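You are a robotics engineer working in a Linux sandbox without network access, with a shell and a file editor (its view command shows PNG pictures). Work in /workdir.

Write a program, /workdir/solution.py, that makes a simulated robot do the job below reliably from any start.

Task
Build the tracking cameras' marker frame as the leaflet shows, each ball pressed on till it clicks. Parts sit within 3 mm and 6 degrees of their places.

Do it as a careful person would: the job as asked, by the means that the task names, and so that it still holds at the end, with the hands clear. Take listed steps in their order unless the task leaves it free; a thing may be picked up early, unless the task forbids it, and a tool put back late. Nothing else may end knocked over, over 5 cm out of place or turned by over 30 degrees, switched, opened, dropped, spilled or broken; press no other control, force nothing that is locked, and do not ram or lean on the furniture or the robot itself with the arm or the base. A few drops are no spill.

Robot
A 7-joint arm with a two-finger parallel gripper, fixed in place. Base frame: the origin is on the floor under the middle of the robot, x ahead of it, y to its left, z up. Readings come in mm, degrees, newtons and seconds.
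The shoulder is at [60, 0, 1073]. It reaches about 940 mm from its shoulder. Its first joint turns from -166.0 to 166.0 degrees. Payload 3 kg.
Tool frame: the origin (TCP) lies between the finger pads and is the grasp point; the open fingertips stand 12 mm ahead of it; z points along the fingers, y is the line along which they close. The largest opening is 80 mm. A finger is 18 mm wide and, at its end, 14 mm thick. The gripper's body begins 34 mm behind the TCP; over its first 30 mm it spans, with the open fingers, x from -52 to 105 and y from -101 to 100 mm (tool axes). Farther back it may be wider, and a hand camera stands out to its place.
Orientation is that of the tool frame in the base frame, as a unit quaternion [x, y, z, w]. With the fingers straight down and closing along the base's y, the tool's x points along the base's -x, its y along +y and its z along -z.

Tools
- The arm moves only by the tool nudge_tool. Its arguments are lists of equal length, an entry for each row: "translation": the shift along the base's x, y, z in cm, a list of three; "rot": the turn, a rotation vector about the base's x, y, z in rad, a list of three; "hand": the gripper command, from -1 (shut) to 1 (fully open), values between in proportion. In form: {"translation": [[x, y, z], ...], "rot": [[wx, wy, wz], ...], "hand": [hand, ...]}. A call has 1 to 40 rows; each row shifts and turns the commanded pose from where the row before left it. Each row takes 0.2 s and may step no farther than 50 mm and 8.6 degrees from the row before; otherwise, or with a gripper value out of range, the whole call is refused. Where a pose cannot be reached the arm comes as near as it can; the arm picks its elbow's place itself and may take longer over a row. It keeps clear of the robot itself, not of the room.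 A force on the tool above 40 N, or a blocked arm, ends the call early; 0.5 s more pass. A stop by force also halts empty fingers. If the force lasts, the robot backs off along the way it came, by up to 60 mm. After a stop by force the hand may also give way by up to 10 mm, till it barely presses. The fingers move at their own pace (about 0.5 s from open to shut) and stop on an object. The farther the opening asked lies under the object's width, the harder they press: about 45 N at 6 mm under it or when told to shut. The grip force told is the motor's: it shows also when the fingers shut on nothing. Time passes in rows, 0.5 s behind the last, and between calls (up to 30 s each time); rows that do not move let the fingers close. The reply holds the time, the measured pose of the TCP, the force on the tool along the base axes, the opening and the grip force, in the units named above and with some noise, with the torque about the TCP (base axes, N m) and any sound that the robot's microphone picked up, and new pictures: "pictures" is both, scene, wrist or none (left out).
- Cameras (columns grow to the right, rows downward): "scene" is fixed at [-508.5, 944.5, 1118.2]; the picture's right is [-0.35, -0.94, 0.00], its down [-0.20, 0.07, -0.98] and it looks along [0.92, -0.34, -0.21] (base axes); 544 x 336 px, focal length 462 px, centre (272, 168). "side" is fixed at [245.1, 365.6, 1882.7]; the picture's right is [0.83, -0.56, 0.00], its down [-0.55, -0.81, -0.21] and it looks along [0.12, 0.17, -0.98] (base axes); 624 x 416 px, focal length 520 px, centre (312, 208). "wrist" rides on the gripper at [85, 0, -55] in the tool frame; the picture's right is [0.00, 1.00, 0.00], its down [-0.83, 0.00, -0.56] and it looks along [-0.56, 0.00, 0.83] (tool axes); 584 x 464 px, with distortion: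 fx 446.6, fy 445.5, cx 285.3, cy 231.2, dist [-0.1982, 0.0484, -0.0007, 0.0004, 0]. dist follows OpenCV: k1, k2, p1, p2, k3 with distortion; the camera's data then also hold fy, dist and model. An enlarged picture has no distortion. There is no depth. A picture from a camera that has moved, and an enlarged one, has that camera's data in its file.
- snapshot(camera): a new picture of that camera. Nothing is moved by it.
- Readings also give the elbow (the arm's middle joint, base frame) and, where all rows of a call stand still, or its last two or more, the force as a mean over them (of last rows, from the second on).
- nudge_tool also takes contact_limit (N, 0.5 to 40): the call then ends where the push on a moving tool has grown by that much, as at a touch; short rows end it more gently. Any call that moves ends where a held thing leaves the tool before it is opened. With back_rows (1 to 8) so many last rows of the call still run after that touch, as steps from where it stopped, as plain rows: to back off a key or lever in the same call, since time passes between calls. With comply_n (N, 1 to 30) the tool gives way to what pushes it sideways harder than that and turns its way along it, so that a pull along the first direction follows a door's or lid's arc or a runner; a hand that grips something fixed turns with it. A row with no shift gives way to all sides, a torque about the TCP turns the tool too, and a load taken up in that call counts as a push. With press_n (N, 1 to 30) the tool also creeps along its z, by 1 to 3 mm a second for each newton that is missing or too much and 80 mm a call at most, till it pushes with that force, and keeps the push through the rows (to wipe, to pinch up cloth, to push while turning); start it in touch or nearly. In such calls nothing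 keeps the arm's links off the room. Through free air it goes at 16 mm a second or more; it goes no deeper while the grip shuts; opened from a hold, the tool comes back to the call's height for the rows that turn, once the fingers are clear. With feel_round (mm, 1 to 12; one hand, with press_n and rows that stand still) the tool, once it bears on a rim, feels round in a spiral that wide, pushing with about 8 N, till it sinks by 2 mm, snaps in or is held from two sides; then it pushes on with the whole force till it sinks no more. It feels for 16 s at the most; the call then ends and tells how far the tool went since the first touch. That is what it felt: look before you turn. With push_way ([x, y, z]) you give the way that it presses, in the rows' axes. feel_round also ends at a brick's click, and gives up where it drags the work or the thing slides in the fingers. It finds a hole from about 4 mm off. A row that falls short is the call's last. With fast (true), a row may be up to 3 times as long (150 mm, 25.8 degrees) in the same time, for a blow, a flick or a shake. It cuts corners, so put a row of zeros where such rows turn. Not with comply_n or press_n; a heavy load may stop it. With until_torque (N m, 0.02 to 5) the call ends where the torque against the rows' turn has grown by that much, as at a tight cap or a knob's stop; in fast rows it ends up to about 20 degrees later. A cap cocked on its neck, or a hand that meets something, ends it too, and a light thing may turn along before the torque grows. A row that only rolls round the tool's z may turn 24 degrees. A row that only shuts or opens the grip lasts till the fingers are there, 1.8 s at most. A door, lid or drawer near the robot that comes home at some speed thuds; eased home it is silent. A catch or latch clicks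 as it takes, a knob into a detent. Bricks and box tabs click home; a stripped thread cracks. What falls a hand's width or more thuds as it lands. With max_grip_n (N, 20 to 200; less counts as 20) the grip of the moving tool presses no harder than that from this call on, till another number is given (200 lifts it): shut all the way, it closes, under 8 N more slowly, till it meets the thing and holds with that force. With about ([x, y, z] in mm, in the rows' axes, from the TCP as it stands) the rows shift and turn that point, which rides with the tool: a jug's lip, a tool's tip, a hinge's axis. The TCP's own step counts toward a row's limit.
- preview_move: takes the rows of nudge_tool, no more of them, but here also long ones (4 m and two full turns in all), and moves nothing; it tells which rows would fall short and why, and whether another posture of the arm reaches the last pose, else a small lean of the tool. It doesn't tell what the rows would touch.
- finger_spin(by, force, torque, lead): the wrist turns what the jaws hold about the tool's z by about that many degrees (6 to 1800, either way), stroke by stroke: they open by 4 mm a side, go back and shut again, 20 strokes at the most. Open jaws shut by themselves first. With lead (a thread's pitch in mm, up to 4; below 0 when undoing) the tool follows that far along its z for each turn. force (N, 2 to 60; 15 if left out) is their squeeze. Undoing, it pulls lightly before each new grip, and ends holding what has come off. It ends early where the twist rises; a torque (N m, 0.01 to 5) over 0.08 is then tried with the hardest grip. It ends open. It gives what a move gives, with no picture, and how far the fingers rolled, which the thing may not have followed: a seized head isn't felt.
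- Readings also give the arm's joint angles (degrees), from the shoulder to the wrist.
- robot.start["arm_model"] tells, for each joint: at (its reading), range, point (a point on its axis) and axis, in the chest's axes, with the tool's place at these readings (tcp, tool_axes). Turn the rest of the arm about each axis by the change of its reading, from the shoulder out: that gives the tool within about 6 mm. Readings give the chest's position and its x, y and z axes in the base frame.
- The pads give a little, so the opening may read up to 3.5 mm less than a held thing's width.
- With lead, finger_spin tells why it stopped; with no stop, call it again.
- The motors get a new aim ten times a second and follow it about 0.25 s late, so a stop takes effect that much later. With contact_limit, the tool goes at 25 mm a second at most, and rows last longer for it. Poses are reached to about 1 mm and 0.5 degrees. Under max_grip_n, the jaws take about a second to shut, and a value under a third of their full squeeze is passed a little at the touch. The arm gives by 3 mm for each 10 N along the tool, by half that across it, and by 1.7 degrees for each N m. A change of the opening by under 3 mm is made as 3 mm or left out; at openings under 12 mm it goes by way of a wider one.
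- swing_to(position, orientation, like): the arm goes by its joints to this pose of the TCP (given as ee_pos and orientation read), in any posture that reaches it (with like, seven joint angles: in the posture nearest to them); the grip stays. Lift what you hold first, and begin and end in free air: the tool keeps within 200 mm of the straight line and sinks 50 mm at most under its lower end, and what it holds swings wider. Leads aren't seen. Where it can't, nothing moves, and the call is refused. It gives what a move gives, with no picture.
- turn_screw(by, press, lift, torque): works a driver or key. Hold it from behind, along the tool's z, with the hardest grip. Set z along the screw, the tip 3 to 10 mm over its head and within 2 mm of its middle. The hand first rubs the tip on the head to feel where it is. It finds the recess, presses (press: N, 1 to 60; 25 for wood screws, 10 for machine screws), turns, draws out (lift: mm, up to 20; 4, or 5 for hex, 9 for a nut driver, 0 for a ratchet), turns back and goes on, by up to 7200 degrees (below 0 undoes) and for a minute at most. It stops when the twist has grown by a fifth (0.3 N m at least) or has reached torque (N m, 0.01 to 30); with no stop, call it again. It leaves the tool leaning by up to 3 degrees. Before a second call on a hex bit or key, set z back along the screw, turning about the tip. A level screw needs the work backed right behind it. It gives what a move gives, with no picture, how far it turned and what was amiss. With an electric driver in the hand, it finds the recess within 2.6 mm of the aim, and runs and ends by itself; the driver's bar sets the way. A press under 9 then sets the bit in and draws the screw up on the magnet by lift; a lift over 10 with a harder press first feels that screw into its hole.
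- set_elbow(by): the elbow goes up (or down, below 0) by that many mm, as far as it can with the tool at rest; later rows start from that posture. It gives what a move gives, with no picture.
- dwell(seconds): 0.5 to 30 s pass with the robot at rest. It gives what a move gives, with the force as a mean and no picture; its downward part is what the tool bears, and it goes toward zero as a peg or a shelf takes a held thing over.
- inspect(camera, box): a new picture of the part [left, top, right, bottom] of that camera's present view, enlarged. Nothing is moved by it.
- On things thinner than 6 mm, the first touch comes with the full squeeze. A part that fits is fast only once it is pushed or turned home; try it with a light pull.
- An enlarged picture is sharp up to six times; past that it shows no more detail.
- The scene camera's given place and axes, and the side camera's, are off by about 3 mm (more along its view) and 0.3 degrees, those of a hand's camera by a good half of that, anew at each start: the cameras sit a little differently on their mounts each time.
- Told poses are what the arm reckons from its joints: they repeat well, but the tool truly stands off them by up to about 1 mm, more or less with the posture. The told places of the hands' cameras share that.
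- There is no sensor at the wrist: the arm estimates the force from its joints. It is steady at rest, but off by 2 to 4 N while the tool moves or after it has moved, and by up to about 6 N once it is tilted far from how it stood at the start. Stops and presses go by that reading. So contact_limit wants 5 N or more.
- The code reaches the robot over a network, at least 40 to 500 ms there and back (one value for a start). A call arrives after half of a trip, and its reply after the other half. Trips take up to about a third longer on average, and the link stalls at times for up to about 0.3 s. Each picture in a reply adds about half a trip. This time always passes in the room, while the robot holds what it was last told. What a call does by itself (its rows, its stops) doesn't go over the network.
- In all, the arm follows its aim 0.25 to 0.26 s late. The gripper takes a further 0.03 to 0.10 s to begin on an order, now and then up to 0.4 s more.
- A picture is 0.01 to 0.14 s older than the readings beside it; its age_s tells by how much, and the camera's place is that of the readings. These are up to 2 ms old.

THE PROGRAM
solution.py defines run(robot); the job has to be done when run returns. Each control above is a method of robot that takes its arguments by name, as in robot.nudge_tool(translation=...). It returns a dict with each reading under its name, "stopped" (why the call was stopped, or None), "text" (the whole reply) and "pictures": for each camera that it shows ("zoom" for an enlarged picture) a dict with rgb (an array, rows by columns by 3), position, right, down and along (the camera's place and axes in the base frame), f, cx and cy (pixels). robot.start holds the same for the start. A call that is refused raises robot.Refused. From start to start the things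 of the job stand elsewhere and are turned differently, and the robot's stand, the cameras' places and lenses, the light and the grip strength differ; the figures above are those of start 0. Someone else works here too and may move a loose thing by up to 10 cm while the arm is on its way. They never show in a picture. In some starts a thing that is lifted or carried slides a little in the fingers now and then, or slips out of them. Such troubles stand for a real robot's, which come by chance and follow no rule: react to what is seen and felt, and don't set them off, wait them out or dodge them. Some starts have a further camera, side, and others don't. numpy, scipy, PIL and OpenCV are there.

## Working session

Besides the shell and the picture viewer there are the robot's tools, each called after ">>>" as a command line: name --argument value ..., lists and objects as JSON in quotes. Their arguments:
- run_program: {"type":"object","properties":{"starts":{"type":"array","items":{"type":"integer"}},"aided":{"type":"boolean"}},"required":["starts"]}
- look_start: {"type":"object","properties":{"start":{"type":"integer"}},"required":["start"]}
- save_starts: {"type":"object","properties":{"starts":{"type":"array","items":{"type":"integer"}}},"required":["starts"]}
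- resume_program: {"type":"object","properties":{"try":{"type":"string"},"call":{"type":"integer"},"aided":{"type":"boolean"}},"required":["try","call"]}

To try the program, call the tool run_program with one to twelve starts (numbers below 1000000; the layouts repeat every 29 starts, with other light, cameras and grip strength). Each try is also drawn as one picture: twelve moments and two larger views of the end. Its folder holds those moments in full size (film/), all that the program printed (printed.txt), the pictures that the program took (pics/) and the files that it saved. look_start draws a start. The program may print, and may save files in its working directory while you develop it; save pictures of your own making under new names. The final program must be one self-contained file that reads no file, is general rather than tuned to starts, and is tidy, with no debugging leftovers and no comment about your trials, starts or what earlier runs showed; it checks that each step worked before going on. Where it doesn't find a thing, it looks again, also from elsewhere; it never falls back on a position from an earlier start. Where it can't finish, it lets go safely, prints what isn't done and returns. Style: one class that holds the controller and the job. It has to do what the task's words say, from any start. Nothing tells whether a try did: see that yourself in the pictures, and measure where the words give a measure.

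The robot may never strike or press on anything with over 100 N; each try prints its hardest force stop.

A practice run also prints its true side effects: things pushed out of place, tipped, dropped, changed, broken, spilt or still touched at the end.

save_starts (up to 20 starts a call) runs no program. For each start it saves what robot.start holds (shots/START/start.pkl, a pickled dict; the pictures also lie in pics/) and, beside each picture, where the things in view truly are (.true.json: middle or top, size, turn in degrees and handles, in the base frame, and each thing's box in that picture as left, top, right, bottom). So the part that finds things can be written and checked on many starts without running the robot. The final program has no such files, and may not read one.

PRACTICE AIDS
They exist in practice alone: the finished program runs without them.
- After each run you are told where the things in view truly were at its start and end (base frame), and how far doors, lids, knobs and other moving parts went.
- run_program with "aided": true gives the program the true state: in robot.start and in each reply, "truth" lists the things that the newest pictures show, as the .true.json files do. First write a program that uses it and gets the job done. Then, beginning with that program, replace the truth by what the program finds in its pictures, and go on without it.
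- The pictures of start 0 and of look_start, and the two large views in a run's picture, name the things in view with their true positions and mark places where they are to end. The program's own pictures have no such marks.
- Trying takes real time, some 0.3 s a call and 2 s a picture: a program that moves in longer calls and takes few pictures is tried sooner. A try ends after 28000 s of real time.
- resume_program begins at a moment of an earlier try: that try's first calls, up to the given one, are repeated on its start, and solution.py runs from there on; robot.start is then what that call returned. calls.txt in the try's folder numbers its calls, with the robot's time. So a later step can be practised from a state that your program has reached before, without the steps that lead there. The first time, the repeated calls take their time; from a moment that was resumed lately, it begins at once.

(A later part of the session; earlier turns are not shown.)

```bash
cd /workdir && cat src/a_head.py src/e_parts.py
```

```text
"""Builds the tracking cameras' marker frame as its leaflet shows.

Lengths are in mm, angles in degrees; poses are 4 x 4 matrices in the base frame.
A part's origin lies on its underside: in the middle, or for an arm at the tip of
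its dovetail, with x running to its hole.
"""
from collections import namedtuple

import cv2
import numpy as np
from scipy.ndimage import maximum_filter1d
from scipy.spatial import ConvexHull
from scipy.spatial.transform import Rotation

UP = np.array([0.0, 0.0, 1.0])
FLAT = np.array([1.0, 1.0, 0.0])

Piece = namedtuple("Piece", "points planes tone")
View = namedtuple("View", "image valid camera focal centre")


def unit(v):
    return v / np.linalg.norm(v, axis=-1, keepdims=True)


def dot(a, b):
    return (a * b).sum(-1, keepdims=True)


def wrap(angle):
    return (angle + 180.0) % 360.0 - 180.0


def heading(angle):
    a = np.radians(angle)
    return np.stack([np.cos(a), np.sin(a), 0.0 * a], -1)


def make_pose(position=(0, 0, 0), turn=(0, 0, 0)):
    """A pose from a position and a rotation vector."""
    pose = np.eye(4)
    pose[:3, :3] = cv2.Rodrigues(np.radians(np.array(turn, float)))[0]
    pose[:3, 3] = position
    return pose


def level(position, yaw=0.0):
    return make_pose(position, (0, 0, yaw))


def hand_pose(position, yaw, tilt=0.0):
    """Fingers down, the camera towards yaw and raised by tilt."""
    return level(position, yaw) @ make_pose(turn=(180, 0, 0)) @ make_pose(turn=(0, tilt, 0))


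def shifted(pose, shift):
    return make_pose(shift) @ pose


def place(pose, points):
    return np.asarray(points, float) @ pose[:3, :3].T + pose[:3, 3]


def yaw_of(pose):
    return np.degrees(np.arctan2(-pose[0, 1], pose[1, 1]))


def tilt_of(pose):
    return np.degrees(np.arccos(np.clip(pose[2, 2], -1, 1)))


def is_lying(pose):
    return tilt_of(pose) > 40


def turn_between(a, b):
    return Rotation.from_matrix(b[:3, :3] @ a[:3, :3].T).as_rotvec(degrees=True)


def lattice(*axes):
    return np.stack(np.meshgrid(*axes, indexing="ij"), -1).reshape(-1, len(axes)).astype(float)


def solid(points, tone=None):
    planes = np.unique(ConvexHull(points).equations.round(4), axis=0)
    return Piece(np.asarray(points, float), planes, tone)


def ring(radius, height, x=0.0, y=0.0):
    return radius * heading(np.arange(0, 360, 7.5)) + [x, y, height]


def turned(profile, tone=None):
    return solid(np.vstack([ring(radius, height) for radius, height in profile]), tone)


def bar(sections, height, tone, bevel=0.3):
    """A bevelled bar along x, from its sections (x, half width) at both ends."""
    (x0, w0), (x1, w1) = sections
    return solid([(x, side * w, z)
                  for z, cut in ((0, bevel), (bevel, 0), (height - bevel, 0), (height, bevel))
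                  for x, w in ((x0 + cut, w0 - cut), (x1 - cut, w1 - cut))
                  for side in (-1, 1)], tone)


def mark(radius, x, y, height, tone):
    return Piece(ring(radius, height, x, y), None, tone)


THICKNESS = 20.0
HOLDER_HEIGHT = 22.0
SPIGOT = 16.0
STUD = 6.0
BALL_CENTRE = 18.5
ARM_LENGTH = {"red arm": 166.0, "green arm": 126.0}
POST_LENGTH = {"blue post": 117.0, "green post": 87.0, "red post": 62.0}
BALLS = ("first ball", "second ball", "third ball")
HOLE_FROM_END = 14.0
# The tilt of a part that lies on its side. A ball may also rest with its collar in the air.
LYING = {**dict.fromkeys(POST_LENGTH, 90.0), **dict.fromkeys(BALLS, 79.0)}
BALL_TILTS = (79.0, 115.0, 150.0)


def arm_model(name):
    length, tone = ARM_LENGTH[name], name.split()[0]
    return [bar([(0, 12.0), (17, 6.7)], THICKNESS, tone), bar([(17, 13), (length, 13)], THICKNESS, tone),
            mark(6.4, length - HOLE_FROM_END, 0, THICKNESS, "hole in " + tone)]


def post_model(name):
    top = POST_LENGTH[name] - STUD
    return [turned([(8.4, SPIGOT - 0.3), (8.4, top - 1), (7.4, top)], name.split()[0]),
            turned([(6, 0), (6, SPIGOT)]), turned([(3, top), (3, top + STUD)])]


def ball_model():
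    profile = [(12.5 * np.cos(a), BALL_CENTRE + 12.5 * np.sin(a)) for a in np.radians(np.arange(-85, 90, 10))]
    return [turned(profile, "grey"), turned([(7.2, 0), (7.2, 7.2)], "dark")]


MODELS = {
    "block": [bar([(-40, 40), (40, 40)], THICKNESS, "dark"), mark(6.4, 0, 0, THICKNESS, "hole"),
              mark(6, 28, -25, THICKNESS, "red"), mark(6, -25, 28, THICKNESS, "green")],
    "holder": [bar([(-80, 55), (80, 55)], HOLDER_HEIGHT, "wood"), mark(6.4, 55, 30, HOLDER_HEIGHT, "hole")],
    "leaflet": [solid(lattice((-210, 210), (0, 310), (-3, 0)))],
    **{name: arm_model(name) for name in ARM_LENGTH},
    **{name: post_model(name) for name in POST_LENGTH},
    **{name: ball_model() for name in BALLS},
}

# Weights of R, G and B that come out higher on a piece than around it.
TONES = {"red": (0.95, -0.55, -0.55), "green": (-0.55, 0.95, -0.55), "blue": (-0.55, -0.55, 0.95),
         "wood": (1, 0, -1), "dark": (-0.25, -0.25, -0.25), "hole": (-0.33, -0.33, -0.33),
         "hole in red": (-0.7, 0, 0), "hole in green": (0, -0.7, 0)}

FINGER = np.vstack([lattice((-9.5, 9.5), (0, 14), (-9, 12)), lattice((-11, 11), (16, 27), (-34, -26))])

BOUNDS = {name: np.array([f(np.vstack([piece.points for piece in pieces]), 0) for f in (np.min, np.max)])
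          for name, pieces in MODELS.items()}


def middle_of(name, pose):
    return place(pose, BOUNDS[name].mean(0))


def corners_of(name, pose):
    return place(pose, lattice(*BOUNDS[name].T))



Kind = namedtuple("Kind", "width opening depth firm loose slips")
Plan = namedtuple("Plan", "cost grip way")

# Each part with the one that carries it, in the leaflet's order.
BASES = {"red arm": "block", "green arm": "block",
         "blue post": "block", "green post": "green arm", "red post": "red arm",
         **dict(zip(BALLS, POST_LENGTH))}
SEATS = {"red arm": level((24.3, 0, 0)), "green arm": level((0, 24.3, 0), 90),
         **{post: level((ARM_LENGTH.get(BASES[post], HOLE_FROM_END) - HOLE_FROM_END, 0, THICKNESS - SPIGOT))
            for post in POST_LENGTH},
         **{ball: level((0, 0, POST_LENGTH[BASES[ball]] - STUD)) for ball in BALLS}}
HOLDER_SLOTS = {"post": [(x, y, HOLDER_HEIGHT - SPIGOT) for x in (-55, 0, 55) for y in (-30, 30)],
                "ball": [(x, y, HOLDER_HEIGHT) for x in (-55, 0, 55) for y in (-30, 30)]}
HOLDER_SPOTS = [*lattice((-67, -27, 0, 27, 67), (-45, 45), [HOLDER_HEIGHT]), *lattice((-67, 67), [0], [HOLDER_HEIGHT])]

# firm and loose: how far a part may be off in the fingers, as taken and once it has moved in them.
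# slips: the slides, rolls and pitches from which a part that has moved is sought.
KINDS = {
    "block": Kind(width=46, opening=62, depth=0, firm=None, loose=None, slips=None),
    "arm": Kind(width=26, opening=44, depth=THICKNESS, firm=(1, 1, 0, 0, 0, 1), loose=(1, 1, 3, 0.5, 5, 1),
                slips=lattice(range(0, 13, 3), [0], (-8, 0, 8))),
    "post": Kind(width=17, opening=32, depth=SPIGOT, firm=(1, 1, 0, 0.3, 0.1, 0), loose=(0.3, 1, 3, 0.3, 0.1, 0),
                 slips=lattice(range(0, 31, 3), [0], [0])),
    "ball": Kind(width=23, opening=40, depth=STUD, firm=(1, 0.6, 0, 2, 0.1, 0), loose=(0.7, 0.4, 2, 6, 4, 0),
                 slips=[(slide, 4.6 * side * slide, pitch) for slide, side, pitch in lattice((1, 3, 5), (-1, 0, 1), (-9, 0, 9))]),
}
MARGINS = {"leaflet": 14.0, "red post": 7.0}
BLOCKED = 6.0
CLEARANCE = 26.0
HOVER = 80.0

# Where a part is tried beside the aim, one after the other, till it goes in.
OFFSETS = [(0, 0), (0, 0), (0.7, 0), (0.3, 0.5), (0.3, -0.5), (-0.7, 0), (1.4, 0), (0.5, 1.0), (0.5, -1.0),
           (-0.6, 0.7), (-0.6, -0.7), (-1.4, 0), (2.1, 0)]


def kind_of(name):
    return name.split()[-1]


def is_round(name):
    return kind_of(name) in ("post", "ball")


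def play_of(name, pose):
    """How far a part's turn on the table is sought beside the expected one."""
    return 0 if is_round(name) and not is_lying(pose) else 20 if name in BALLS else 4


def opening_for(name, pose):
    """How wide the fingers open for a part: wider for a ball on its side, which may still be rolling."""
    return KINDS[kind_of(name)].opening + 12 * (name in BALLS and is_lying(pose))


def footprint(name):
    return CLOUDS[name][CLOUDS[name][:, 2] == 0][::2]


def place_all(poses, points):
    return points @ np.swapaxes(poses[..., :3, :3], -1, -2) + poses[..., None, :3, 3]


def levels(rows, height):
    """Level poses from rows of x, y and yaw."""
    poses = np.tile(level((0, 0, height)), (len(rows), 1, 1))
    poses[:, :2, 3], poses[:, :3, 0], poses[:, :3, 1] = rows[:, :2], heading(rows[:, 2]), heading(rows[:, 2] + 90)
    return poses


def slide_way(start, goal, count):
    first = np.array([*start[:2, 3], yaw_of(start)])
    change = np.array([*(goal - start)[:2, 3], wrap(yaw_of(goal) - first[2])])
    return levels(np.linspace(first, first + change, count), start[2, 3])


def spun(name, pose):
    """The poses of a part that cannot be told from the given one."""
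    return pose @ levels(lattice([0], [0], np.arange(0, 360, 360 if play_of(name, pose) else 15)), 0)


def grips_of(name, pose=np.eye(4), anyhow=False):
    """The tool's poses on a part, and their costs. Unless anyhow, they suit fitting it or standing it up."""
    if name == "block":
        options = [(hand_pose(36 * heading(45) + 15 * UP, yaw, tilt), tilt / 30) for yaw in (45, 225) for tilt in (0, 18)]
    elif name in ARM_LENGTH:
        stations = np.linspace(32, ARM_LENGTH[name] - 16, 6) if anyhow else (42, 54, 66)
        options = [(hand_pose((x, 0, 16), yaw, tilt), abs(x - 60) / 60 + abs(tilt - 10) / 40)
                   for x in stations for yaw in (180, 0)[:1 + anyhow] for tilt in (-10, 0, 10, 22)]
    elif is_lying(pose):
        rest, top = resting(name, 0, tilt_of(pose) if name in BALLS else LYING[name]), BOUNDS[name][1, 2]
        stations = [BALL_CENTRE] if name in BALLS else np.linspace(top - 16, 24 if anyhow else top * 0.65, 4)
        asides = (-5, 0, 5) if name in BALLS and anyhow else [0]
        yaws = range(0, 360, 10 if name in BALLS else 180) if anyhow else [0]
        options = [(np.linalg.inv(rest) @ hand_pose(place(rest, z * UP) * FLAT + aside * heading(yaw) + 17 * UP, yaw, tilt),
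                    (stations[0] - z) / 150 + abs(aside) / 8 + abs(np.sin(np.radians(yaw))) + abs(tilt + 21 - 31 * anyhow) / 30)
                   for z in stations for aside in asides for yaw in yaws
                   for tilt in ((-22, -5, 10, 27, 42) if anyhow else (-27, -21, -14, -6, 2))]
    else:
        heights = POST_LENGTH[name] - np.array([28, 20]) if name in POST_LENGTH else [BALL_CENTRE]
        options = [(hand_pose((0, 0, z), 0, tilt), (z - heights[0]) / 8 + abs(tilt - 10) / 25)
                   for z in heights for tilt in (0, 10, 20, 30)]
    return tuple(map(np.array, zip(*options)))


def presses_of(name, pose, bearing):
    """The poses of the shut fingers on the back of an arm or of a lying post, in its frame, and their costs."""
    length = np.ptp(BOUNDS[name], axis=0).max()
    if name in ARM_LENGTH:
        options = [((station * length, 0, THICKNESS), bearing + turn, tilt, 3 * abs(station - 0.5))
                   for station, turn, tilt in lattice((0.25, 0.5, 0.75), (-25, -5, 15), (20, 35))]
    else:
        options = [((-8.4, aside, station * length), yaw_of(pose) + turn, tilt, 3 * abs(station - 0.55) + abs(aside) / 5)
                   for station, aside, turn, tilt in lattice((0.35, 0.55, 0.75), (-5, 0, 5), range(0, 360, 30), (0, 18, 38))
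                   if tilt == 0 or abs(heading(turn)[0]) > 0.8]
    tools = [hand_pose(place(pose, spot), yaw, tilt) @ make_pose((8, 0, -11) if tilt else (0, 0, -12))
             for spot, yaw, tilt, _ in options]
    return np.linalg.inv(pose) @ tools, np.array([option[-1] for option in options])


def clouds_of(parts, *left_out):
    return {name: place(pose, CLOUDS[name]) for name, pose in parts.items() if name not in left_out}


def completed(parts):
    """The parts as they will stand once the frame is built on the block."""
    parts = dict(parts)
    for name, base in BASES.items():
        parts[name] = parts[base] @ SEATS[name]
    return parts


def swept(frames, boxes):
    """Points that fill the boxes in all of the frames."""
    points = np.vstack([lattice(*(np.linspace(a, b, int((b - a) / 15) + 2) for a, b in box.T)) for box in boxes])
    return np.unique(np.rint(np.vstack([place(frame, points) for frame in frames]) / 12), axis=0) * 12
```

```bash
cd /workdir && sed -n 283,505p src/f_job.py
```

```text
        for bearing in bearings:
            self.travel(hand_pose(self.shoulder + radius * heading(bearing) + 225 * UP, bearing + 180, tilt))
            shots.append(self.snap())
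        self.white = table_colour([shot[0] for shot in shots])
        self.interpret([make_view(*shot, self.white, self.mount) for shot in shots])

    def interpret(self, views):
        if not self.calibrated:
            self.table, self.parts = find_table_height(views), {}
        leaflet = find_leaflet(views, self.table)
        if leaflet is not None:
            self.parts["leaflet"] = leaflet
        elif "leaflet" not in self.parts:
            raise RuntimeError("the leaflet is not in sight")
        views = [without(view, corners_of("leaflet", self.parts["leaflet"]), 3) for view in views]
        classes = [classify(view.image) for view in views]
        known, self.parts = self.parts, {"leaflet": self.parts["leaflet"]}
        for name in sorted(("holder", "block", *BASES), key=lambda name: name in BALLS and name in self.astray):
            if name in self.built and BASES[name] in self.parts:
                pose = self.parts[BASES[name]] @ SEATS[name]
                if name in self.astray and self.best_match(name, [pose], views) is None:
                    self.built.remove(name)
            if name not in self.built or BASES[name] not in self.parts:
                pose = self.find(name, known, views, classes)
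            if pose is not None:
                self.parts[name] = pose
        missing = [name for name in MODELS if name not in self.parts]
        if missing:
            raise RuntimeError("not in sight: " + ", ".join(missing))
        self.ground = find_ground(views, self.table, self.parts)
        self.surveyed, self.sited = True, False

    def look_round(self, spot, distance, tilts):
        """Views of a spot, one for each tilt of the hand, from sides as far apart as can be reached."""
        views, seen = [], []
        inward = -heading(self.bearing_of(spot))
        for tilt in tilts:
            tools = np.array([hand_pose((0, 0, 0), yaw, tilt) for yaw in range(0, 360, 15)])
            tools[:, :3, 3] = spot - (tools @ self.lens @ [0, 0, distance, 1])[:, :3]
            tools = np.concatenate([shifted(tools, pull * inward) for pull in (0, 30, 60)])
            pulls = np.repeat([0, 1, 2], len(tools) // 3)
            apart = [sum(np.linalg.norm(turn_between(tool, other)) ** 0.5 for other in seen) for tool in tools]
            merits = np.where((postures(tools, self.shoulder)[1] < 1.2) & self.are_free(tools), apart - 4 * pulls, -np.inf)
            if np.isfinite(merits.max()):
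                seen.append(tools[np.argmax(merits)])
                self.travel(seen[-1])
                views.append(self.look())
        return views

    def calibrate(self):
        """Finds the camera's true place on the hand, and the table's height, from views round the block."""
        views = self.look_round(middle_of("block", self.parts["block"]), 250, (30, 0) * 3)
        if len(views) < 3:
            raise RuntimeError("the block cannot be looked at")
        starts = [self.match("block", shifted(self.parts["block"], rise * UP), views[-1], 18)[0] for rise in (-9, 0, 9)]
        pose, support, mount = max((fit("block", start, views, self.others("block"), (5, 5, 8, 0, 0, 3), reach=6,
                                        camera_slack=(1, 1, 1, 0.1, 0.1, 0.1)) for start in starts),
                                   key=lambda found: found[1])
        if support < 0.45:
            raise RuntimeError("the views of the block disagree")
        self.parts = {name: shifted(part, (pose[2, 3] - self.table) * UP) for name, part in self.parts.items()}
        self.parts["block"], self.table, self.mount = pose, pose[2, 3], self.mount @ mount
        self.calibrated, self.surveyed = True, False

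    # Planning

    def is_loose(self, name):
        return name in BASES and name not in self.built

    def rooms(self, frames, boxes, clouds):
        """For each thing and each way (a row of frames), the room that the boxes leave beyond its margin."""
        return {name: gaps(frames.reshape(-1, 4, 4), boxes, points).reshape(frames.shape[:2]).min(1)
                - MARGINS.get(name, 3) for name, points in clouds.items()}

    def crowding(self, frames, boxes, clouds):
        cost = np.zeros(len(frames))
        for name, room in self.rooms(frames, boxes, clouds).items():
            cost += np.where(room < 0, BLOCKED if self.is_loose(name) else np.inf, 0.6 * np.maximum(1 - room / 18, 0) ** 2)
        return cost

    def effort(self, ways, opening, clouds, swivels=SWIVELS):
        """The cost of each way (a row of tool poses) for the arm and the hand."""
        boxes, tools = hand_boxes(opening), ways.reshape(-1, 4, 4)
        joints, strain = postures(tools, self.shoulder, swivels)
        strain[lowest(tools, boxes) < self.table + 0.5] = np.inf
        cost = strain.reshape(ways.shape[:2]).max(1)
        cost[(np.abs(np.diff(joints.reshape(*ways.shape[:2], 7), axis=1)) > 90).any((1, 2))] = np.inf
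        possible = np.isfinite(cost)
        cost[possible] = np.maximum(cost[possible], postures(shifted(ways[possible, 0], HOVER * UP), self.shoulder)[1])
        possible = np.isfinite(cost)
        cost[possible] += self.crowding(ways[possible], boxes, clouds)
        wrists = (tools @ levels(-joints[:, 4:] * UP, 0)).reshape(ways.shape)
        possible = np.isfinite(cost)
        cost[possible] += self.crowding(wrists[possible], WRIST_LINK, clouds)
        return cost

    def efforts(self, name, poses, grips, clouds):
        ways = (poses[:, None] @ grips).reshape(-1, 1, 4, 4)
        return self.effort(ways, opening_for(name, poses[0]), clouds).reshape(len(poses), -1)

    def plan(self, name, parts, goals, goal_costs, anyhow=False):
        """The cheapest way to take a part and to set it down at one of the goals."""
        clouds, starts = clouds_of(parts, name), spun(name, parts[name])
        grips, costs = grips_of(name, parts[name], anyhow)
        takes = self.efforts(name, starts, grips, clouds)
        best = np.argsort(costs + takes.min(0))[:40]
        grips, costs, takes = grips[best], costs[best], takes[:, best]
        puts = self.efforts(name, goals, grips, clouds) + goal_costs[:, None]
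        twists = (3 - np.einsum("sij,gij->sg", starts[:, :3, :3], goals[:, :3, :3])) / 8
        costs = costs + takes[:, None] + puts + twists[..., None]
        start, goal, grip = np.unravel_index(np.argmin(costs), costs.shape)
        return Plan(costs.min(), grips[grip], np.array([starts[start], goals[goal]]))

    def plan_fitting(self, name, parts):
        goals = spun(name, parts[BASES[name]] @ SEATS[name])
        outward = (goals[0] - parts["block"])[:3, 3] * FLAT
        against_arm = np.maximum(goals[:, :3, 0] @ outward / (np.linalg.norm(outward) + 10) - 0.4, 0)
        crowding = self.crowding(goals[:1, None], BOUNDS[name][None], clouds_of(parts, name, BASES[name]))
        return self.plan(name, parts, goals, crowding + 4 * against_arm * is_round(name))

    def outlook(self, site):
        """The cost of building the frame with the block at a site."""
        parts, cost = {**self.parts, "block": site}, 0.0
        for name, base in BASES.items():
            step = self.plan_fitting(name, parts).cost
            if np.isinf(step) and name in ARM_LENGTH:
                step = BLOCKED + self.plan_drag(name, parts).cost
            cost += min(step, 4 * BLOCKED)
            parts[name] = parts[base] @ SEATS[name]
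        return cost

    def places(self, name, reach, turns, outline):
        """Level poses round a part at which an outline lies on the table, with their costs."""
        pose = self.parts[name]
        steps = np.arange(-reach, reach + 1, 20)
        moves = lattice(steps, steps, turns)
        poses = levels(moves + [*pose[:2, 3], yaw_of(pose)], self.table)
        points = place_all(poses, outline)
        room = lookup(self.ground, points).min(1)
        radii = np.linalg.norm((points - self.shoulder) * FLAT, axis=2)
        costs = (np.linalg.norm(moves[:, :2], axis=1) / 300 + np.abs(moves[:, 2]) / 240
                 + 3 * np.maximum(1 - room / 30, 0) ** 2 + (np.maximum(radii.max(1) - 720, 0) / 70) ** 2
                 + (np.maximum(380 - radii.min(1), 0) / 50) ** 2)
        best = np.argsort(np.where(room > 3, costs, np.inf))[:min((room > 3).sum(), 1500)]
        return poses[best], costs[best]

    def glance(self, sites):
        """A quick guess at the cost of building the frame at each site."""
        frame, gone, costs = completed({"block": np.eye(4)}), ["block"], np.zeros(len(sites))
        for name in ARM_LENGTH:
            gone.append(name)
            clouds = clouds_of(self.parts, *gone)
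            costs += self.efforts(name, sites @ frame[name], grips_of(name)[0][[5, 7]], clouds).min(1)
            costs += self.crowding(sites[:, None] @ frame[name], BOUNDS[name][None], clouds)
        for name in POST_LENGTH:
            apart = np.linalg.norm((sites @ frame[name] - self.parts["holder"])[:, :2, 3], axis=1)
            costs += 2 * np.maximum(1 - apart / 220, 0)
        return costs

    def plan_slides(self, sites):
        """For each site, the cheapest way to slide the block there."""
        block, clouds = self.parts["block"], clouds_of(self.parts, "block")
        ways = np.array([slide_way(block, site, 9) for site in sites])
        grips, costs = grips_of("block")
        costs = costs + np.stack([self.effort(ways @ grip, opening_for("block", block), clouds, SWIVELS[:1]) for grip in grips], 1)
        costs += 1 + self.crowding(ways[:, 1:], BOUNDS["block"][None], clouds)[:, None]
        room = lookup(self.ground, place_all(ways[:, 1:], footprint("block")))
        costs += 2 * BLOCKED * (room < 2).mean(2).max(1)[:, None]
        costs[np.abs(sites - block)[:, :2].max((1, 2)) < 1e-3] = 0
        return [Plan(cost.min(), grips[cost.argmin()], way) for cost, way in zip(costs, ways)]

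    def plan_site(self):
        """The slide that brings the block to where the frame is built most easily."""
        frame = completed({"block": np.eye(4)})
        outline = np.vstack([place(frame[name], footprint(name)) for name in ("block", *ARM_LENGTH)])
        sites, costs = self.places("block", 300, np.arange(-180, 180, 15), outline)
        glances = self.glance(sites)
        best = np.argsort(costs + glances)[:300]
        slides = [slide._replace(cost=slide.cost + cost) for slide, cost in zip(self.plan_slides(sites[best]), costs[best])]
        shortlist = np.argsort([slide.cost for slide in slides] + glances[best])[:10]
        return min((slides[k]._replace(cost=slides[k].cost + self.outlook(slides[k].way[-1])) for k in shortlist),
                   key=lambda plan: plan.cost)

    def plan_parking(self, name, needed, tilt=0.0):
        """How to set a part down, standing or tilted, well away from the needed points and from all else."""
        rest, clouds, lying = resting(name, 0, tilt), clouds_of(self.parts, name), tilt > 0
        corners, righting = corners_of(name, rest), is_lying(self.parts[name]) and not lying
        spots, costs = self.places(name, 240 if is_round(name) else 360, np.arange(-180, 180, 20) if play_of(name, rest) else [0],
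                                   place(rest, CLOUDS[name]) if lying else footprint(name))
        padded = np.array([corners.min(0), corners.max(0)]) + np.outer((-1, 1), FLAT) * (25 if is_round(name) else 12)
        costs += self.crowding(spots[:, None], padded[None], {**clouds, "needed": needed})
        best = np.argsort(costs)[:600 if lying else 60]
        spots, costs = spots[best] @ rest, costs[best]
        if righting:
            tops = np.array([self.parts["holder"] @ make_pose(spot) for spot in HOLDER_SPOTS])
            crowding = self.crowding(tops[:, None], BOUNDS[name][None], clouds_of(self.parts, name, "holder"))
            spots, costs = np.concatenate([spots, tops]), np.concatenate([costs, crowding + (name not in BALLS)])
        costs += self.efforts(name, spots, grips_of(name, rest)[0][:2 if lying else None], clouds).min(1).clip(0, BLOCKED)
        best = np.argsort(costs)[:len(costs) if righting else 40 if lying else 8]
        goals = np.array([spun(name, spot) for spot in spots[best]])
        return self.plan(name, self.parts, goals.reshape(-1, 4, 4), np.repeat(costs[best], goals.shape[1]), not righting)

    def plan_drag(self, name, parts):
        """How to draw an arm nearer, or a lying post along its axis, with the shut fingers on its back."""
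        pose, clouds = parts[name], clouds_of(parts, name)
        outward = (middle_of(name, pose) - self.shoulder) * FLAT
        bearing = self.bearing_of(middle_of(name, pose))
        if name in ARM_LENGTH:
            swerves = np.linspace(-60, 60, 5)
            shifts = -np.clip(np.linalg.norm(outward) - 760, 40, 80) * heading(bearing + swerves)
            costs = (swerves / 50) ** 2
        else:
            shifts = np.outer((-45, 45, -80, 80, -120, 120), heading(yaw_of(pose)))
            costs = np.linalg.norm(shifts, axis=1) / 100
        ways = np.array([[shifted(pose, shift * t) for t in np.linspace(0, 1, 4)] for shift in shifts])
        costs += self.crowding(ways[:, 1:], BOUNDS[name][None] + [[4], [-4]], clouds)
        costs += 2 * BLOCKED * (lookup(self.ground, place_all(ways[:, -1], CLOUDS[name])) < 2).mean(1)
        if is_lying(pose):
            costs += self.efforts(name, ways[:, -1], grips_of(name, pose, True)[0], clouds).min(1).clip(0, BLOCKED)
        grips, grip_costs = presses_of(name, pose, bearing)
        costs = costs[:, None] + grip_costs + [self.effort(way @ grips[:, None], 0, clouds) for way in ways]
        way, grip = np.unravel_index(np.argmin(costs), costs.shape)
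        return Plan(costs.min(), grips[grip], ways[way])
```

```bash
cd /workdir && cat src/b_vision.py; cat dev/t33.py dev/off.py dev/hook.py dev/sum.sh build.sh
```

```text
def level_frame(name, pose):
    return level(middle_of(name, pose), yaw_of(pose))


def floor_under(name, pose):
    return min(place(pose, piece.points)[:, 2].min() for piece in MODELS[name])


def resting(name, height, tilt=0.0):
    """A part's pose as it stands, or lies tilted, on a surface at a height."""
    pose = make_pose(turn=(0, tilt, 0))
    return shifted(pose, (height - floor_under(name, pose)) * UP - middle_of(name, pose) * FLAT * (tilt > 0))


def project(view, points, camera=None):
    """The pixels and depths of points."""
    camera = view.camera if camera is None else camera
    local = (points - camera[:3, 3]) @ camera[:3, :3]
    depth = np.maximum(local[..., 2], 1.0)
    return local[..., :2] / depth[..., None] * view.focal + view.centre, depth


def sample(image, pixels):
    pixels = pixels.astype(np.float32)
    return cv2.remap(image, pixels[..., 0], pixels[..., 1], cv2.INTER_LINEAR)


def entry(piece, pose, eye, points, margin):
    """How far beyond each point its line of sight enters the piece; inf where it misses."""
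    inverse = np.linalg.inv(pose)
    eye, points = place(inverse, eye), place(inverse, points)
    rate = unit(points - eye) @ piece.planes[:, :3].T
    crossing = (margin - piece.planes[:, 3] - points @ piece.planes[:, :3].T) / np.where(rate == 0, 1e-9, rate)
    enter = np.where(rate < 0, crossing, -np.inf).max(1)
    leave = np.where(rate >= 0, crossing, np.inf).min(1)
    return np.where(enter < leave, enter, np.inf)


def outline(view, piece, pose):
    """Evenly spaced points of a piece's silhouette, with their outward normals in the picture."""
    pixels, depth = project(view, place(pose, piece.points))
    if depth.min() < 20:
        return np.zeros((0, 3)), np.zeros((0, 2))
    hull = cv2.convexHull(pixels.astype(np.float32), returnPoints=False).ravel()
    hull = np.append(hull, hull[0])
    sides = np.diff(pixels[hull], axis=0)
    lengths = np.linalg.norm(sides, axis=1) + 1e-9
    ends = np.cumsum(lengths)
    stops = np.arange(0.5, ends[-1], max(2.5, 1.2 * view.focal / depth.mean()))
    side = np.searchsorted(ends, stops)
    back = ((ends[side] - stops) / lengths[side])[:, None]
    points = piece.points[hull[side]] * back + piece.points[hull[side + 1]] * (1 - back)
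    normals = sides[side, ::-1] * [1, -1] / lengths[side, None]
    return points, normals * np.sign(dot(normals, pixels[hull[side]] - pixels.mean(0)))


def contours(view, name, pose, others):
    """The edges of a part that a view should show: (tone, points in the part, normals)."""
    eye = view.camera[:3, 3]
    found = []
    for piece in MODELS[name]:
        tone = piece.tone or ("grey" if is_lying(pose) else None)
        if tone is None or (piece.planes is None and pose[:3, 2] @ unit(eye - pose[:3, 3]) < 0.3):
            continue
        points, normals = outline(view, piece, pose)
        if not len(points):
            continue
        spots = place(pose, points)
        keep = sample(view.valid, project(view, spots)[0][None])[0] > 0.99
        if not keep.any():
            continue
        for other, other_pose in {**others, name: pose}.items():
            if np.linalg.norm(middle_of(other, other_pose) - spots.mean(0)) > 260:
                continue
            for cover in MODELS[other]:
                if cover.planes is None or cover is piece or (other == name and piece.planes is None):
                    continue
                beyond = entry(cover, other_pose, eye, spots, 0.8)
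                keep &= np.isinf(beyond) if cover.tone == tone != "dark" else beyond > -3
        if keep.any():
            found.append((tone, points[keep], normals[keep]))
    return found


def outline_size(view, name, pose, others):
    return sum(len(points) for _, points, _ in contours(view, name, pose, others))


def contrast(tone, step):
    """How well a colour step from outside to inside suits a tone; any step suits grey."""
    return 0.7 * np.linalg.norm(step, axis=-1) if tone == "grey" else step @ np.array(TONES[tone])


def find_edges(view, tone, spots, normals, reach):
    """The strongest fall of a tone along each normal: its offset in pixels and its height."""
    pixels, depth = project(view, spots)
    span = int(np.clip(reach * view.focal / depth.mean(), 2.5, 40) * 2)
    steps = np.arange(-span - 3, span + 4) / 2
    lines = pixels[:, None] + steps[None, :, None] * normals[:, None]
    across = normals[:, None, ::-1] * [1, -1]
    profile = sum(sample(view.image, lines + k * across) for k in (-1.5, 0, 1.5)) / 3
    fall = contrast(tone, profile[:, :-4] - profile[:, 4:])
    best = np.argmax(fall[:, 1:-1], axis=1) + 1
    before, peak, after = (fall[np.arange(len(fall)), best + k] for k in (-1, 0, 1))
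    fine = np.clip((after - before) / (2 * np.maximum(2 * peak - before - after, 1e-6)), -0.5, 0.5)
    return steps[best + 2] + fine / 2, np.where(peak >= np.maximum(before, after), peak, 0.0)


def search(name, pose, views, others, reach, turn):
    """The level shift and turn of a part that lays its outline best on the pictures' edges."""
    step = reach / 7
    moves = lattice(np.arange(-7, 8) * step, np.arange(-7, 8) * step, np.linspace(-turn, turn, 7 if turn else 1))
    middle = middle_of(name, pose)
    score = -1e-3 * np.linalg.norm(moves, axis=1)
    for view in views:
        scale = view.focal / project(view, middle)[1]
        blur = max(0.6 * step * scale, 0.7)
        image = cv2.GaussianBlur(view.image, (0, 0), blur)
        for tone, points, normals in contours(view, name, pose, others):
            spots = place(pose, points)
            swing = np.cross(UP, spots - middle) * np.radians(moves[:, 2])[:, None, None]
            pixels = project(view, spots + swing + (moves * FLAT)[:, None])[0]
            fall = contrast(tone, sample(image, pixels - blur * normals) - sample(image, pixels + blur * normals))
            score += (np.tanh(fall / 0.12) * sample(view.valid, pixels)).sum(1)
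    move = moves[np.argmax(score)]
    return level(middle + move * FLAT, move[2]) @ shifted(pose, -middle)


def fit(name, pose, views, others, slack, reach=2.0, pivot=None, camera_slack=(0,) * 6):
    """Fits a part's outline to the edges in the views.

    slack tells how far the pose may be off along and about the axes of the pivot (if none is
    given, level ones in the part's middle), camera_slack the same for the camera's mount. Gives
    the pose, the share of the outline that the pictures bear out, and the mount's correction.
    """
    spread = np.array([*slack, *camera_slack], float)
    free = np.flatnonzero(spread)
    pivot = level_frame(name, pose) if pivot is None else pivot
    on_pivot = np.linalg.inv(pivot) @ pose

    def state(x):
        x = x * spread
        return pivot @ make_pose(x[:3], x[3:6]) @ on_pivot, make_pose(x[6:9], x[9:])

    def misses(x):
        part, mount = state(x)
        return np.concatenate([(dot(project(view, place(part, points), view.camera @ mount)[0], normals)[:, 0]
                                - seen) * size for view, points, normals, seen, size in matches])

    x = np.zeros(12)
    for span in (reach, 0.6 * reach, 1.0, 0.7):
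        part, mount = state(x)
        matches, heights, grain = [], [], []
        for view in views:
            moved = view._replace(camera=view.camera @ mount)
            for tone, points, normals in contours(moved, name, part, others):
                pixels, depth = project(moved, place(part, points))
                offset, height = find_edges(moved, tone, place(part, points), normals, span)
                matches.append((view, points, normals, dot(pixels, normals)[:, 0] + offset, depth / view.focal))
                heights.append(height)
                grain.append(np.maximum(0.5 * depth / view.focal, 0.15))
        if sum(map(len, heights)) < 8:
            return pose, 0.0, np.eye(4)
        heights, grain = np.concatenate(heights), np.concatenate(grain)
        trust = np.clip((heights - 0.02) / 0.06, 0, 1)
        for width in np.array([1.0, 0.5, 0.3, 0.2, 0.2]) * span:
            miss = misses(x)
            weight = trust / (1 + (miss / np.maximum(width, grain)) ** 2) ** 2 / (2 * grain) ** 2
            slopes = np.stack([(misses(x + 1e-3 * np.eye(12)[k]) - miss) / 1e-3 for k in free], 1)
            x[free] -= np.linalg.solve(slopes.T * weight @ slopes + np.eye(len(free)),
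                                       slopes.T @ (weight * miss) + x[free])
    part, mount = state(x)
    return part, float(np.mean((np.abs(misses(x)) < 2.5 * grain) & (heights > 0.03))), mount


def undistorted(picture):
    """A picture as a pinhole camera would take it: image, valid pixels, focal length, centre."""
    image = picture["rgb"].astype(np.float32)
    valid = np.zeros(image.shape[:2], np.float32)
    valid[3:-3, 3:-3] = 1
    focal, centre = picture["f"], np.array([picture["cx"], picture["cy"]])
    if "dist" in picture:
        lens = np.array([[focal, 0, centre[0]], [0, picture["fy"], centre[1]], [0, 0, 1]])
        centre = centre + [40, 25]
        pinhole = np.array([[focal, 0, centre[0]], [0, focal, centre[1]], [0, 0, 1]])
        size = (image.shape[1] + 80, image.shape[0] + 50)
        maps = cv2.initUndistortRectifyMap(lens, np.array(picture["dist"], float), None, pinhole, size, cv2.CV_32FC1)
        image = cv2.remap(image, *maps, cv2.INTER_CUBIC, borderMode=cv2.BORDER_REPLICATE)
        valid = cv2.remap(valid, *maps, cv2.INTER_NEAREST)
    return image, valid, focal, centre


def without(view, points, margin):
    """The view with the hull of some points, and a margin round it, left out."""
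    pixels, depth = project(view, points)
    hull = cv2.convexHull(np.clip(pixels, -8000, 8000).astype(np.int32))
    valid = cv2.fillConvexPoly(view.valid.copy(), hull, 0)
    width = int(np.clip(2 * margin * view.focal / np.median(depth), 1, 200))
    return view._replace(valid=cv2.polylines(valid, [hull], True, 0, width))


def camera_pose(picture):
    pose = make_pose(picture["position"])
    axes = np.column_stack([picture["right"], picture["down"], picture["along"]])
    pose[:3, :3] = Rotation.from_matrix(axes).as_matrix()
    return pose


def table_colour(pictures):
    pixels = np.vstack([picture["rgb"][:330:4, ::4].reshape(-1, 3) for picture in pictures]).astype(np.float32)
    return np.median(pixels[pixels.sum(1) >= np.percentile(pixels.sum(1), 70)], 0)


def make_view(picture, tool, opening, white, mount):
    """A wrist picture, balanced so that the table is white, with the fingers left out."""
    image, valid, focal, centre = undistorted(picture)
    view = View(cv2.GaussianBlur(image / white, (0, 0), 0.6), valid, camera_pose(picture) @ mount, focal, centre)
    for side in (1, -1):
        view = without(view, place(tool, (FINGER + [0, opening / 2, 0]) * [1, side, 1]), 2.5)
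    return view

from off import *
ims=[];C={}
for a in sys.argv[1:]:
    r,i=a.split(':');L=C.setdefault(r,runlog(r));e=L[int(i)-1];n=e['held']
    p=dict(e['picture'],rgb=cv2.imread(e['file'])[...,::-1].copy());v=make_view(p,e['tool'],80,e['white'],e['mount'])
    k=int(i)-1
    while L[k]['held']: k-=1
    P0=e['tool']@L[k+1]['grip'];c=place(P0,BALL_CENTRE*UP);piv=level(c,yaw_of(e['tool'])+180) ;piv=make_pose(c)@shifted(P0,-P0[:3,3]);oth={k:p for k,p in e['parts'].items() if k!=n}
    R=[]
    for dx,dz,ro,pi in lattice((-4,0,4),(-5,0,3),(-9,0,9),(-35,-15,0,15)):
        Q,s,_=fit(n,piv@make_pose((dx,0,dz),(ro,pi,0))@np.linalg.inv(piv)@P0,[v],oth,(3,.5,3,6,8,0),2.5,piv);R.append((s,Q))
    R.sort(key=lambda r:-r[0]);print(a)
    for s,Q in R[:4]: D=np.linalg.inv(piv)@Q@make_pose(BALL_CENTRE*UP);print('  ',round(s,2),D[:3,3],Rotation.from_matrix(D[:3,:3]).as_rotvec(degrees=True))
    im=show(v,[(n,R[0][1])],oth,3)[960:1560,690:1290].copy();cv2.putText(im,a[-10:],(10,30),0,.8,(255,0,255),2);ims.append(im)
mont(ims,'/workdir/tmp/a.png',3,.85)
import sys,pickle,json,glob,numpy as np,cv2,time
sys.path[:0]=['/workdir','/workdir/dev']
from mont import mont
from plan import truth
from pio import load
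for f in sorted(glob.glob('/workdir/src/[a-f]_*.py')): exec(compile(open(f).read(),f,'exec'))
np.set_printoptions(precision=2,suppress=True,linewidth=170)
NOM=np.eye(4);NOM[:3,:3]=Rotation.from_matrix(np.array([[0,1,0],[-0.8265,0,-0.563],[-0.563,0,0.8265]]).T).as_matrix();NOM[:3,3]=[85,0,-55]
def cam_of(p):
    c=make_pose(p['position']);c[:3,:3]=Rotation.from_matrix(np.column_stack([p['right'],p['down'],p['along']])).as_matrix();return c
def tool_of(p): return cam_of(p)@np.linalg.inv(NOM)
def tpose(t):
    P=level([*t['centre'][:2],t['foot_top_z'][0]],t['yaw'])
    if t['name'] in ARM_LENGTH: P=P@make_pose((-ARM_LENGTH[t['name']]/2,0,0))
    return P
def tworld(things):
    w={};k=0
    for t in things:
        n={'corner block':'block','marker holder':'holder'}.get(t['name'],t['name'])
        if n=='marker ball': n=BALLS[min(k,2)];k+=1
        if n in MODELS: w[n]=tpose(t)
    return w
def show(view,items=(),others={},k=1):
    im=np.clip(view.image[...,::-1]*170,0,255).astype('u1');im=cv2.resize(im,None,fx=k,fy=k,interpolation=cv2.INTER_CUBIC)
    for name,pose in items:
        for tone,pts,nm in contours(view,name,pose,{a:b for a,b in others.items() if a!=name}):
            px,dep=project(view,place(pose,pts));off,h=find_edges(view,tone,place(pose,pts),nm,0.7)
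            for p,o,hh,dd in zip(px,off,h,dep):
                ok=hh>0.03 and abs(o)*dd/view.focal<2.5*max(.15,.5*dd/view.focal)
                cv2.circle(im,tuple(np.round(((p+.5)*k-.5)*8).astype(int)),8,(0,255,255) if ok else (255,0,255),-1,cv2.LINE_AA,3)
    return im
def runlog(d):
    d=d if d.startswith('/') else '/workdir/runs/'+d
    L=pickle.load(open(d+'/log.pkl','rb'))['log'];F=sorted(glob.glob(d+'/pics/*_wrist.png'),key=lambda f:int(f.split('/')[-1].split('_')[0]));F=F[len(F)-len(L):]
    for e,f in zip(L,F): e['file']=f
    return L
def vw(e,white=None):
    p=dict(e['picture'],rgb=cv2.imread(e['file'])[...,::-1].copy())
    return make_view(p,e['tool'],e['width'],e['white'] if e['white'] is not None else white,e['mount'])
def crop(im,view,P,half,k,size=300):
    px,d=project(view,np.array(P));h=int(half*view.focal/d*k);return cv2.resize(cv2.getRectSubPix(im,(2*h,2*h),tuple(map(float,px*k))),(size,size),interpolation=cv2.INTER_AREA)


import pickle as _pk, time as _tm, traceback as _tb
np.set_printoptions(precision=2, suppress=True, linewidth=200)
_LOG = []
FORCE = set()
def _rv(P): return Rotation.from_matrix(P[:3, :3]).as_rotvec(degrees=True)
def _hook(name, before=None, after=None):
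    inner = getattr(FrameBuilder, name)
    def outer(self, *a, **k):
        t0 = _tm.process_time(); memo = before(self, *a, **k) if before else None
        r = inner(self, *a, **k)
        if after: after(self, r, memo, _tm.process_time() - t0, *a, **k)
        return r
    setattr(FrameBuilder, name, outer)
_OUT = open('trace.txt', 'w'); _print = print
def print(*a): _print(*a); _print(*a, file=_OUT, flush=True)
def _say(self, *a): _print(f"[{self.reply.get('time', 0):.0f} p{len(_LOG)}]", *a, file=_OUT, flush=True)
_fit = fit; _last = {}
def fit(*a, **k):
    r = _fit(*a, **k); _last['support'] = r[1]; _last['n'] = _last.get('n', 0) + 1; return r
_snap = FrameBuilder.snap
def _snap2(self):
    real = self.robot
    class R:
        def snapshot(_, **k):
            r = real.snapshot(**k); _last['truth'] = r.get('truth'); return r
    self.robot = R()
    try: r = _snap(self)
    finally: self.robot = real
    _LOG.append(dict(picture={k: v for k, v in r[0].items() if k != 'rgb'}, tool=r[1], width=r[2], parts=dict(self.parts), held=self.held, grip=self.grip, mount=self.mount, white=self.white, table=self.table, truth=_last['truth'], notes=[], built=set(self.built)))
    return r
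FrameBuilder.snap = _snap2
def _loc(self, r, memo, dt, name, view):
    views = [view]
    e = np.linalg.inv(memo) @ self.parts[name]; _LOG[-1]['notes'].append(('locate', name, self.parts[name], len(views)))
    _say(self, '   loc', name, len(views), 'd', e[:3, 3], f"{yaw_of(e):.2f} sup {_last['support']:.2f} z {self.parts[name][2, 3] - self.table:.2f}")
_hook('locate', lambda s, n, v: s.parts[n], _loc)
def _gr(self, r, memo, dt, view):
    e = np.linalg.inv(memo[0]) @ self.grip; _LOG[-1]['notes'].append(('grip', self.held, self.parts[self.held], 1))
    _say(self, '   grip', self.held, 'd', e[:3, 3], _rv(e), f"tcp", np.linalg.inv(self.grip)[:3, 3], 'LOOSE' * bool(abs(e[2, 3]) > 1))
_hook('measure_grip', lambda s, v: (s.grip, _last['n']), _gr)
def _st(self, r, memo, dt, goal):
    _last['steer'] = (np.linalg.inv(goal) @ self.tool @ self.grip)
_hook('trim', None, _st)
def _sk(self, r, memo, dt, distance, give, step=1.2):
    e = _last.pop('steer', None)
    _say(self, f'   sink {r:.1f}/{distance:.1f} lag {self.tool[2, 3] - self.aim[2, 3]:.1f}', 'F', self.reply['contact_force'], 'drift', (self.tool - memo)[:2, 3], *(() if e is None else ('from', e[:3, 3], _rv(e))))
_hook('sink', lambda s, *a, **k: s.tool, _sk)
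_hook('press_home', None, lambda s, r, m, dt, goal: _say(s, '   home', r, f'over {s.height_over(goal):.1f}', s.reply['contact_force'], s.reply.get('heard')))
def _pl(tag):
    def f(self, r, memo, dt, *a, **k):
        _say(self, tag, a[:1], a[2:], f'cost {r.cost:.1f} cpu {dt:.1f} grip', r.grip[:3, 3], f'tilt {np.degrees(np.arcsin(r.grip[2, 0])):.0f}', r.way[0][:2, 3], f'{yaw_of(r.way[0]):.0f} ->', r.way[-1][:2, 3], f'{yaw_of(r.way[-1]):.0f}')
    return f
_hook('plan_site', None, _pl('SITE')); _hook('plan_parking', None, _pl('PARK'))
_hook('approach', lambda s, n, p, o: _pl('TAKE')(s, p, 0, 0, n))
_hook('take', None, lambda s, r, m, dt, n, p: _say(s, '   width', s.width, 'F', s.reply['contact_force'], 'q', s.joints.round().astype(int)))
_hook('drag', lambda s, n, p: _say(s, 'DRAG', n))
_hook('set_down', None, lambda s, r, m, dt, spot: _say(s, 'SET', spot[:3, 3], is_lying(spot)))
def _iv(self, r, memo, dt, views):
    _say(self, f'SURVEY cpu {dt:.1f} table {self.table:.1f}', ' '.join(f"{n[0] + n.split()[-1][0]}{p[0, 3]:.0f},{p[1, 3]:.0f},{p[2, 3] - self.table:.0f}" for n, p in self.parts.items() if n not in self.built))
    _last.setdefault('worlds', []).append((self.table, dict(self.parts), tuple(self.ground), dict(self.robot.start, pictures={'wrist': {k: v for k, v in self.robot.start['pictures']['wrist'].items() if k != 'rgb'}})))
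_hook('interpret', None, _iv)
_hook('calibrate', None, lambda s, r, m, dt: _say(s, f"CALIB table {s.table:.2f} sup {_last['support']:.2f} mount", s.mount[:3, 3], _rv(s.mount)))
_hook('swing', None, lambda s, r, m, dt, t, j: (not r or np.abs(s.joints - j).max() > 15) and _say(s, '   swing', r, t[:3, 3], j.round(), s.joints.round()))
def _fc(self, r, memo, dt, corners, step):
    z = [(c @ self.grip)[2, 3] - self.table for c in corners] if self.held else [0]
    _say(self, '   rows', r, len(corners), f'z {np.median(z):.0f}/{max(z):.0f}', 'dq', (self.joints - postures(corners[-1], self.shoulder)[0][0]).round())
_hook('follow_corners', None, _fc)
def _tru(name): return sorted({(tuple(t['centre']), t['yaw'], t.get('tilt')) for t in _last['truth'] or () if t['name'] == ('marker ball' if name in BALLS else name)})
def _ex(self, r, memo, dt, name):
    p = self.parts[name]; _LOG[-1]['notes'].append(('examine', name, p, 3))
    _say(self, 'EXAM', name, middle_of(name, p), f'yaw {yaw_of(p):.0f} tilt {np.degrees(np.arccos(min(p[2, 2], 1))):.0f} cpu {dt:.0f} TRUE', min(_tru(name) or [((0, 0, 0),)], key=lambda t: np.linalg.norm(t[0] - p[:3, 3])))
_hook('examine', None, _ex)
_rng = np.random.default_rng()
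_follow = FrameBuilder.follow
def _follow2(self, way, **k):
    names = [f.name for f in _tb.extract_stack()]
    if self.held in FORCE and 'carry' in names and 'insert' in names and len(way) > 8:
        FORCE.discard(self.held); n = int(_rng.uniform(0.15, 0.95) * len(way)); way = way[:n + 2]
        legs = list(zip([self.aim, *way], way))
        self.read(self.robot.nudge_tool(translation=[((b - a)[:3, 3] / 10).tolist() for a, b in legs], rot=[np.radians(turn_between(a, b)).tolist() for a, b in legs], hand=[-1] * (len(legs) - 3) + [0.1] * 3, pictures='none'))
        self.opening = 50; self.set_opening(0.0); self.aim = self.tool; _say(self, 'FORCED'); self.check_hold()
    return _follow(self, way, **k)
FrameBuilder.follow = _follow2
_hook('follow', None, lambda s, r, m, dt, w, **k: (not r or s.reply.get('heard') not in (None, 'snap')) and _say(s, '   STOP', s.reply['stopped'], s.reply.get('heard'), s.reply['contact_force'], (s.tool - w[-1])[:3, 3], [l for l in s.reply['text'].split('\n') if 'reach' in l]))
def _ch(self):
    if self.held and self.width < KINDS[kind_of(self.held)].width - 7:
        _say(self, 'DROP', self.held, 'at', (self.tool @ self.grip)[:3, 3], 'from', _last.get('took'), [l for l in self.reply['text'].split('\n') if l.split(':')[0] not in self.robot.start and 'joints allow' not in l], [f.name for f in _tb.extract_stack()[-7:-2] if f.name != 'outer'])
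        _last['drop'] = self.held
_hook('check_hold', _ch)
_hook('lift', lambda s: _last.update(took=(s.tool[:3, 3].round(), s.reply['time'])))
def run(robot):
    try: FrameBuilder(robot).build()
    except Exception: print(_tb.format_exc())
    _pk.dump(dict(log=_LOG, worlds=_last.get('worlds')), open('log.pkl', 'wb'))
    print('cpu', round(_tm.process_time()))
#!/bin/bash
for d in /workdir/runs/$1_start*; do echo "== ${d##*/} sinks: $(grep -o 'sink [0-9.-]*/6' $d/trace.txt | sed 's/sink //;s/\/6//' | tr '\n' ' ')"; grep "Setback\|LOOSE\|STOP\|DROP\|EXAM\|DRAG\|SET\|Error\|fitted\|built" $d/trace.txt | cut -c1-${2:-170} | head -${3:-30}; done
#!/bin/bash
cd /workdir; cat src/[a-f]_*.py > solution.py
[ "$1" = final ] || cat dev/hook.py >> solution.py
[ "$1" = drop ] && echo "FORCE = {${2:-*POST_LENGTH, BALLS[0]}}" >> solution.py
python -m py_compile solution.py && wc -l solution.py
```

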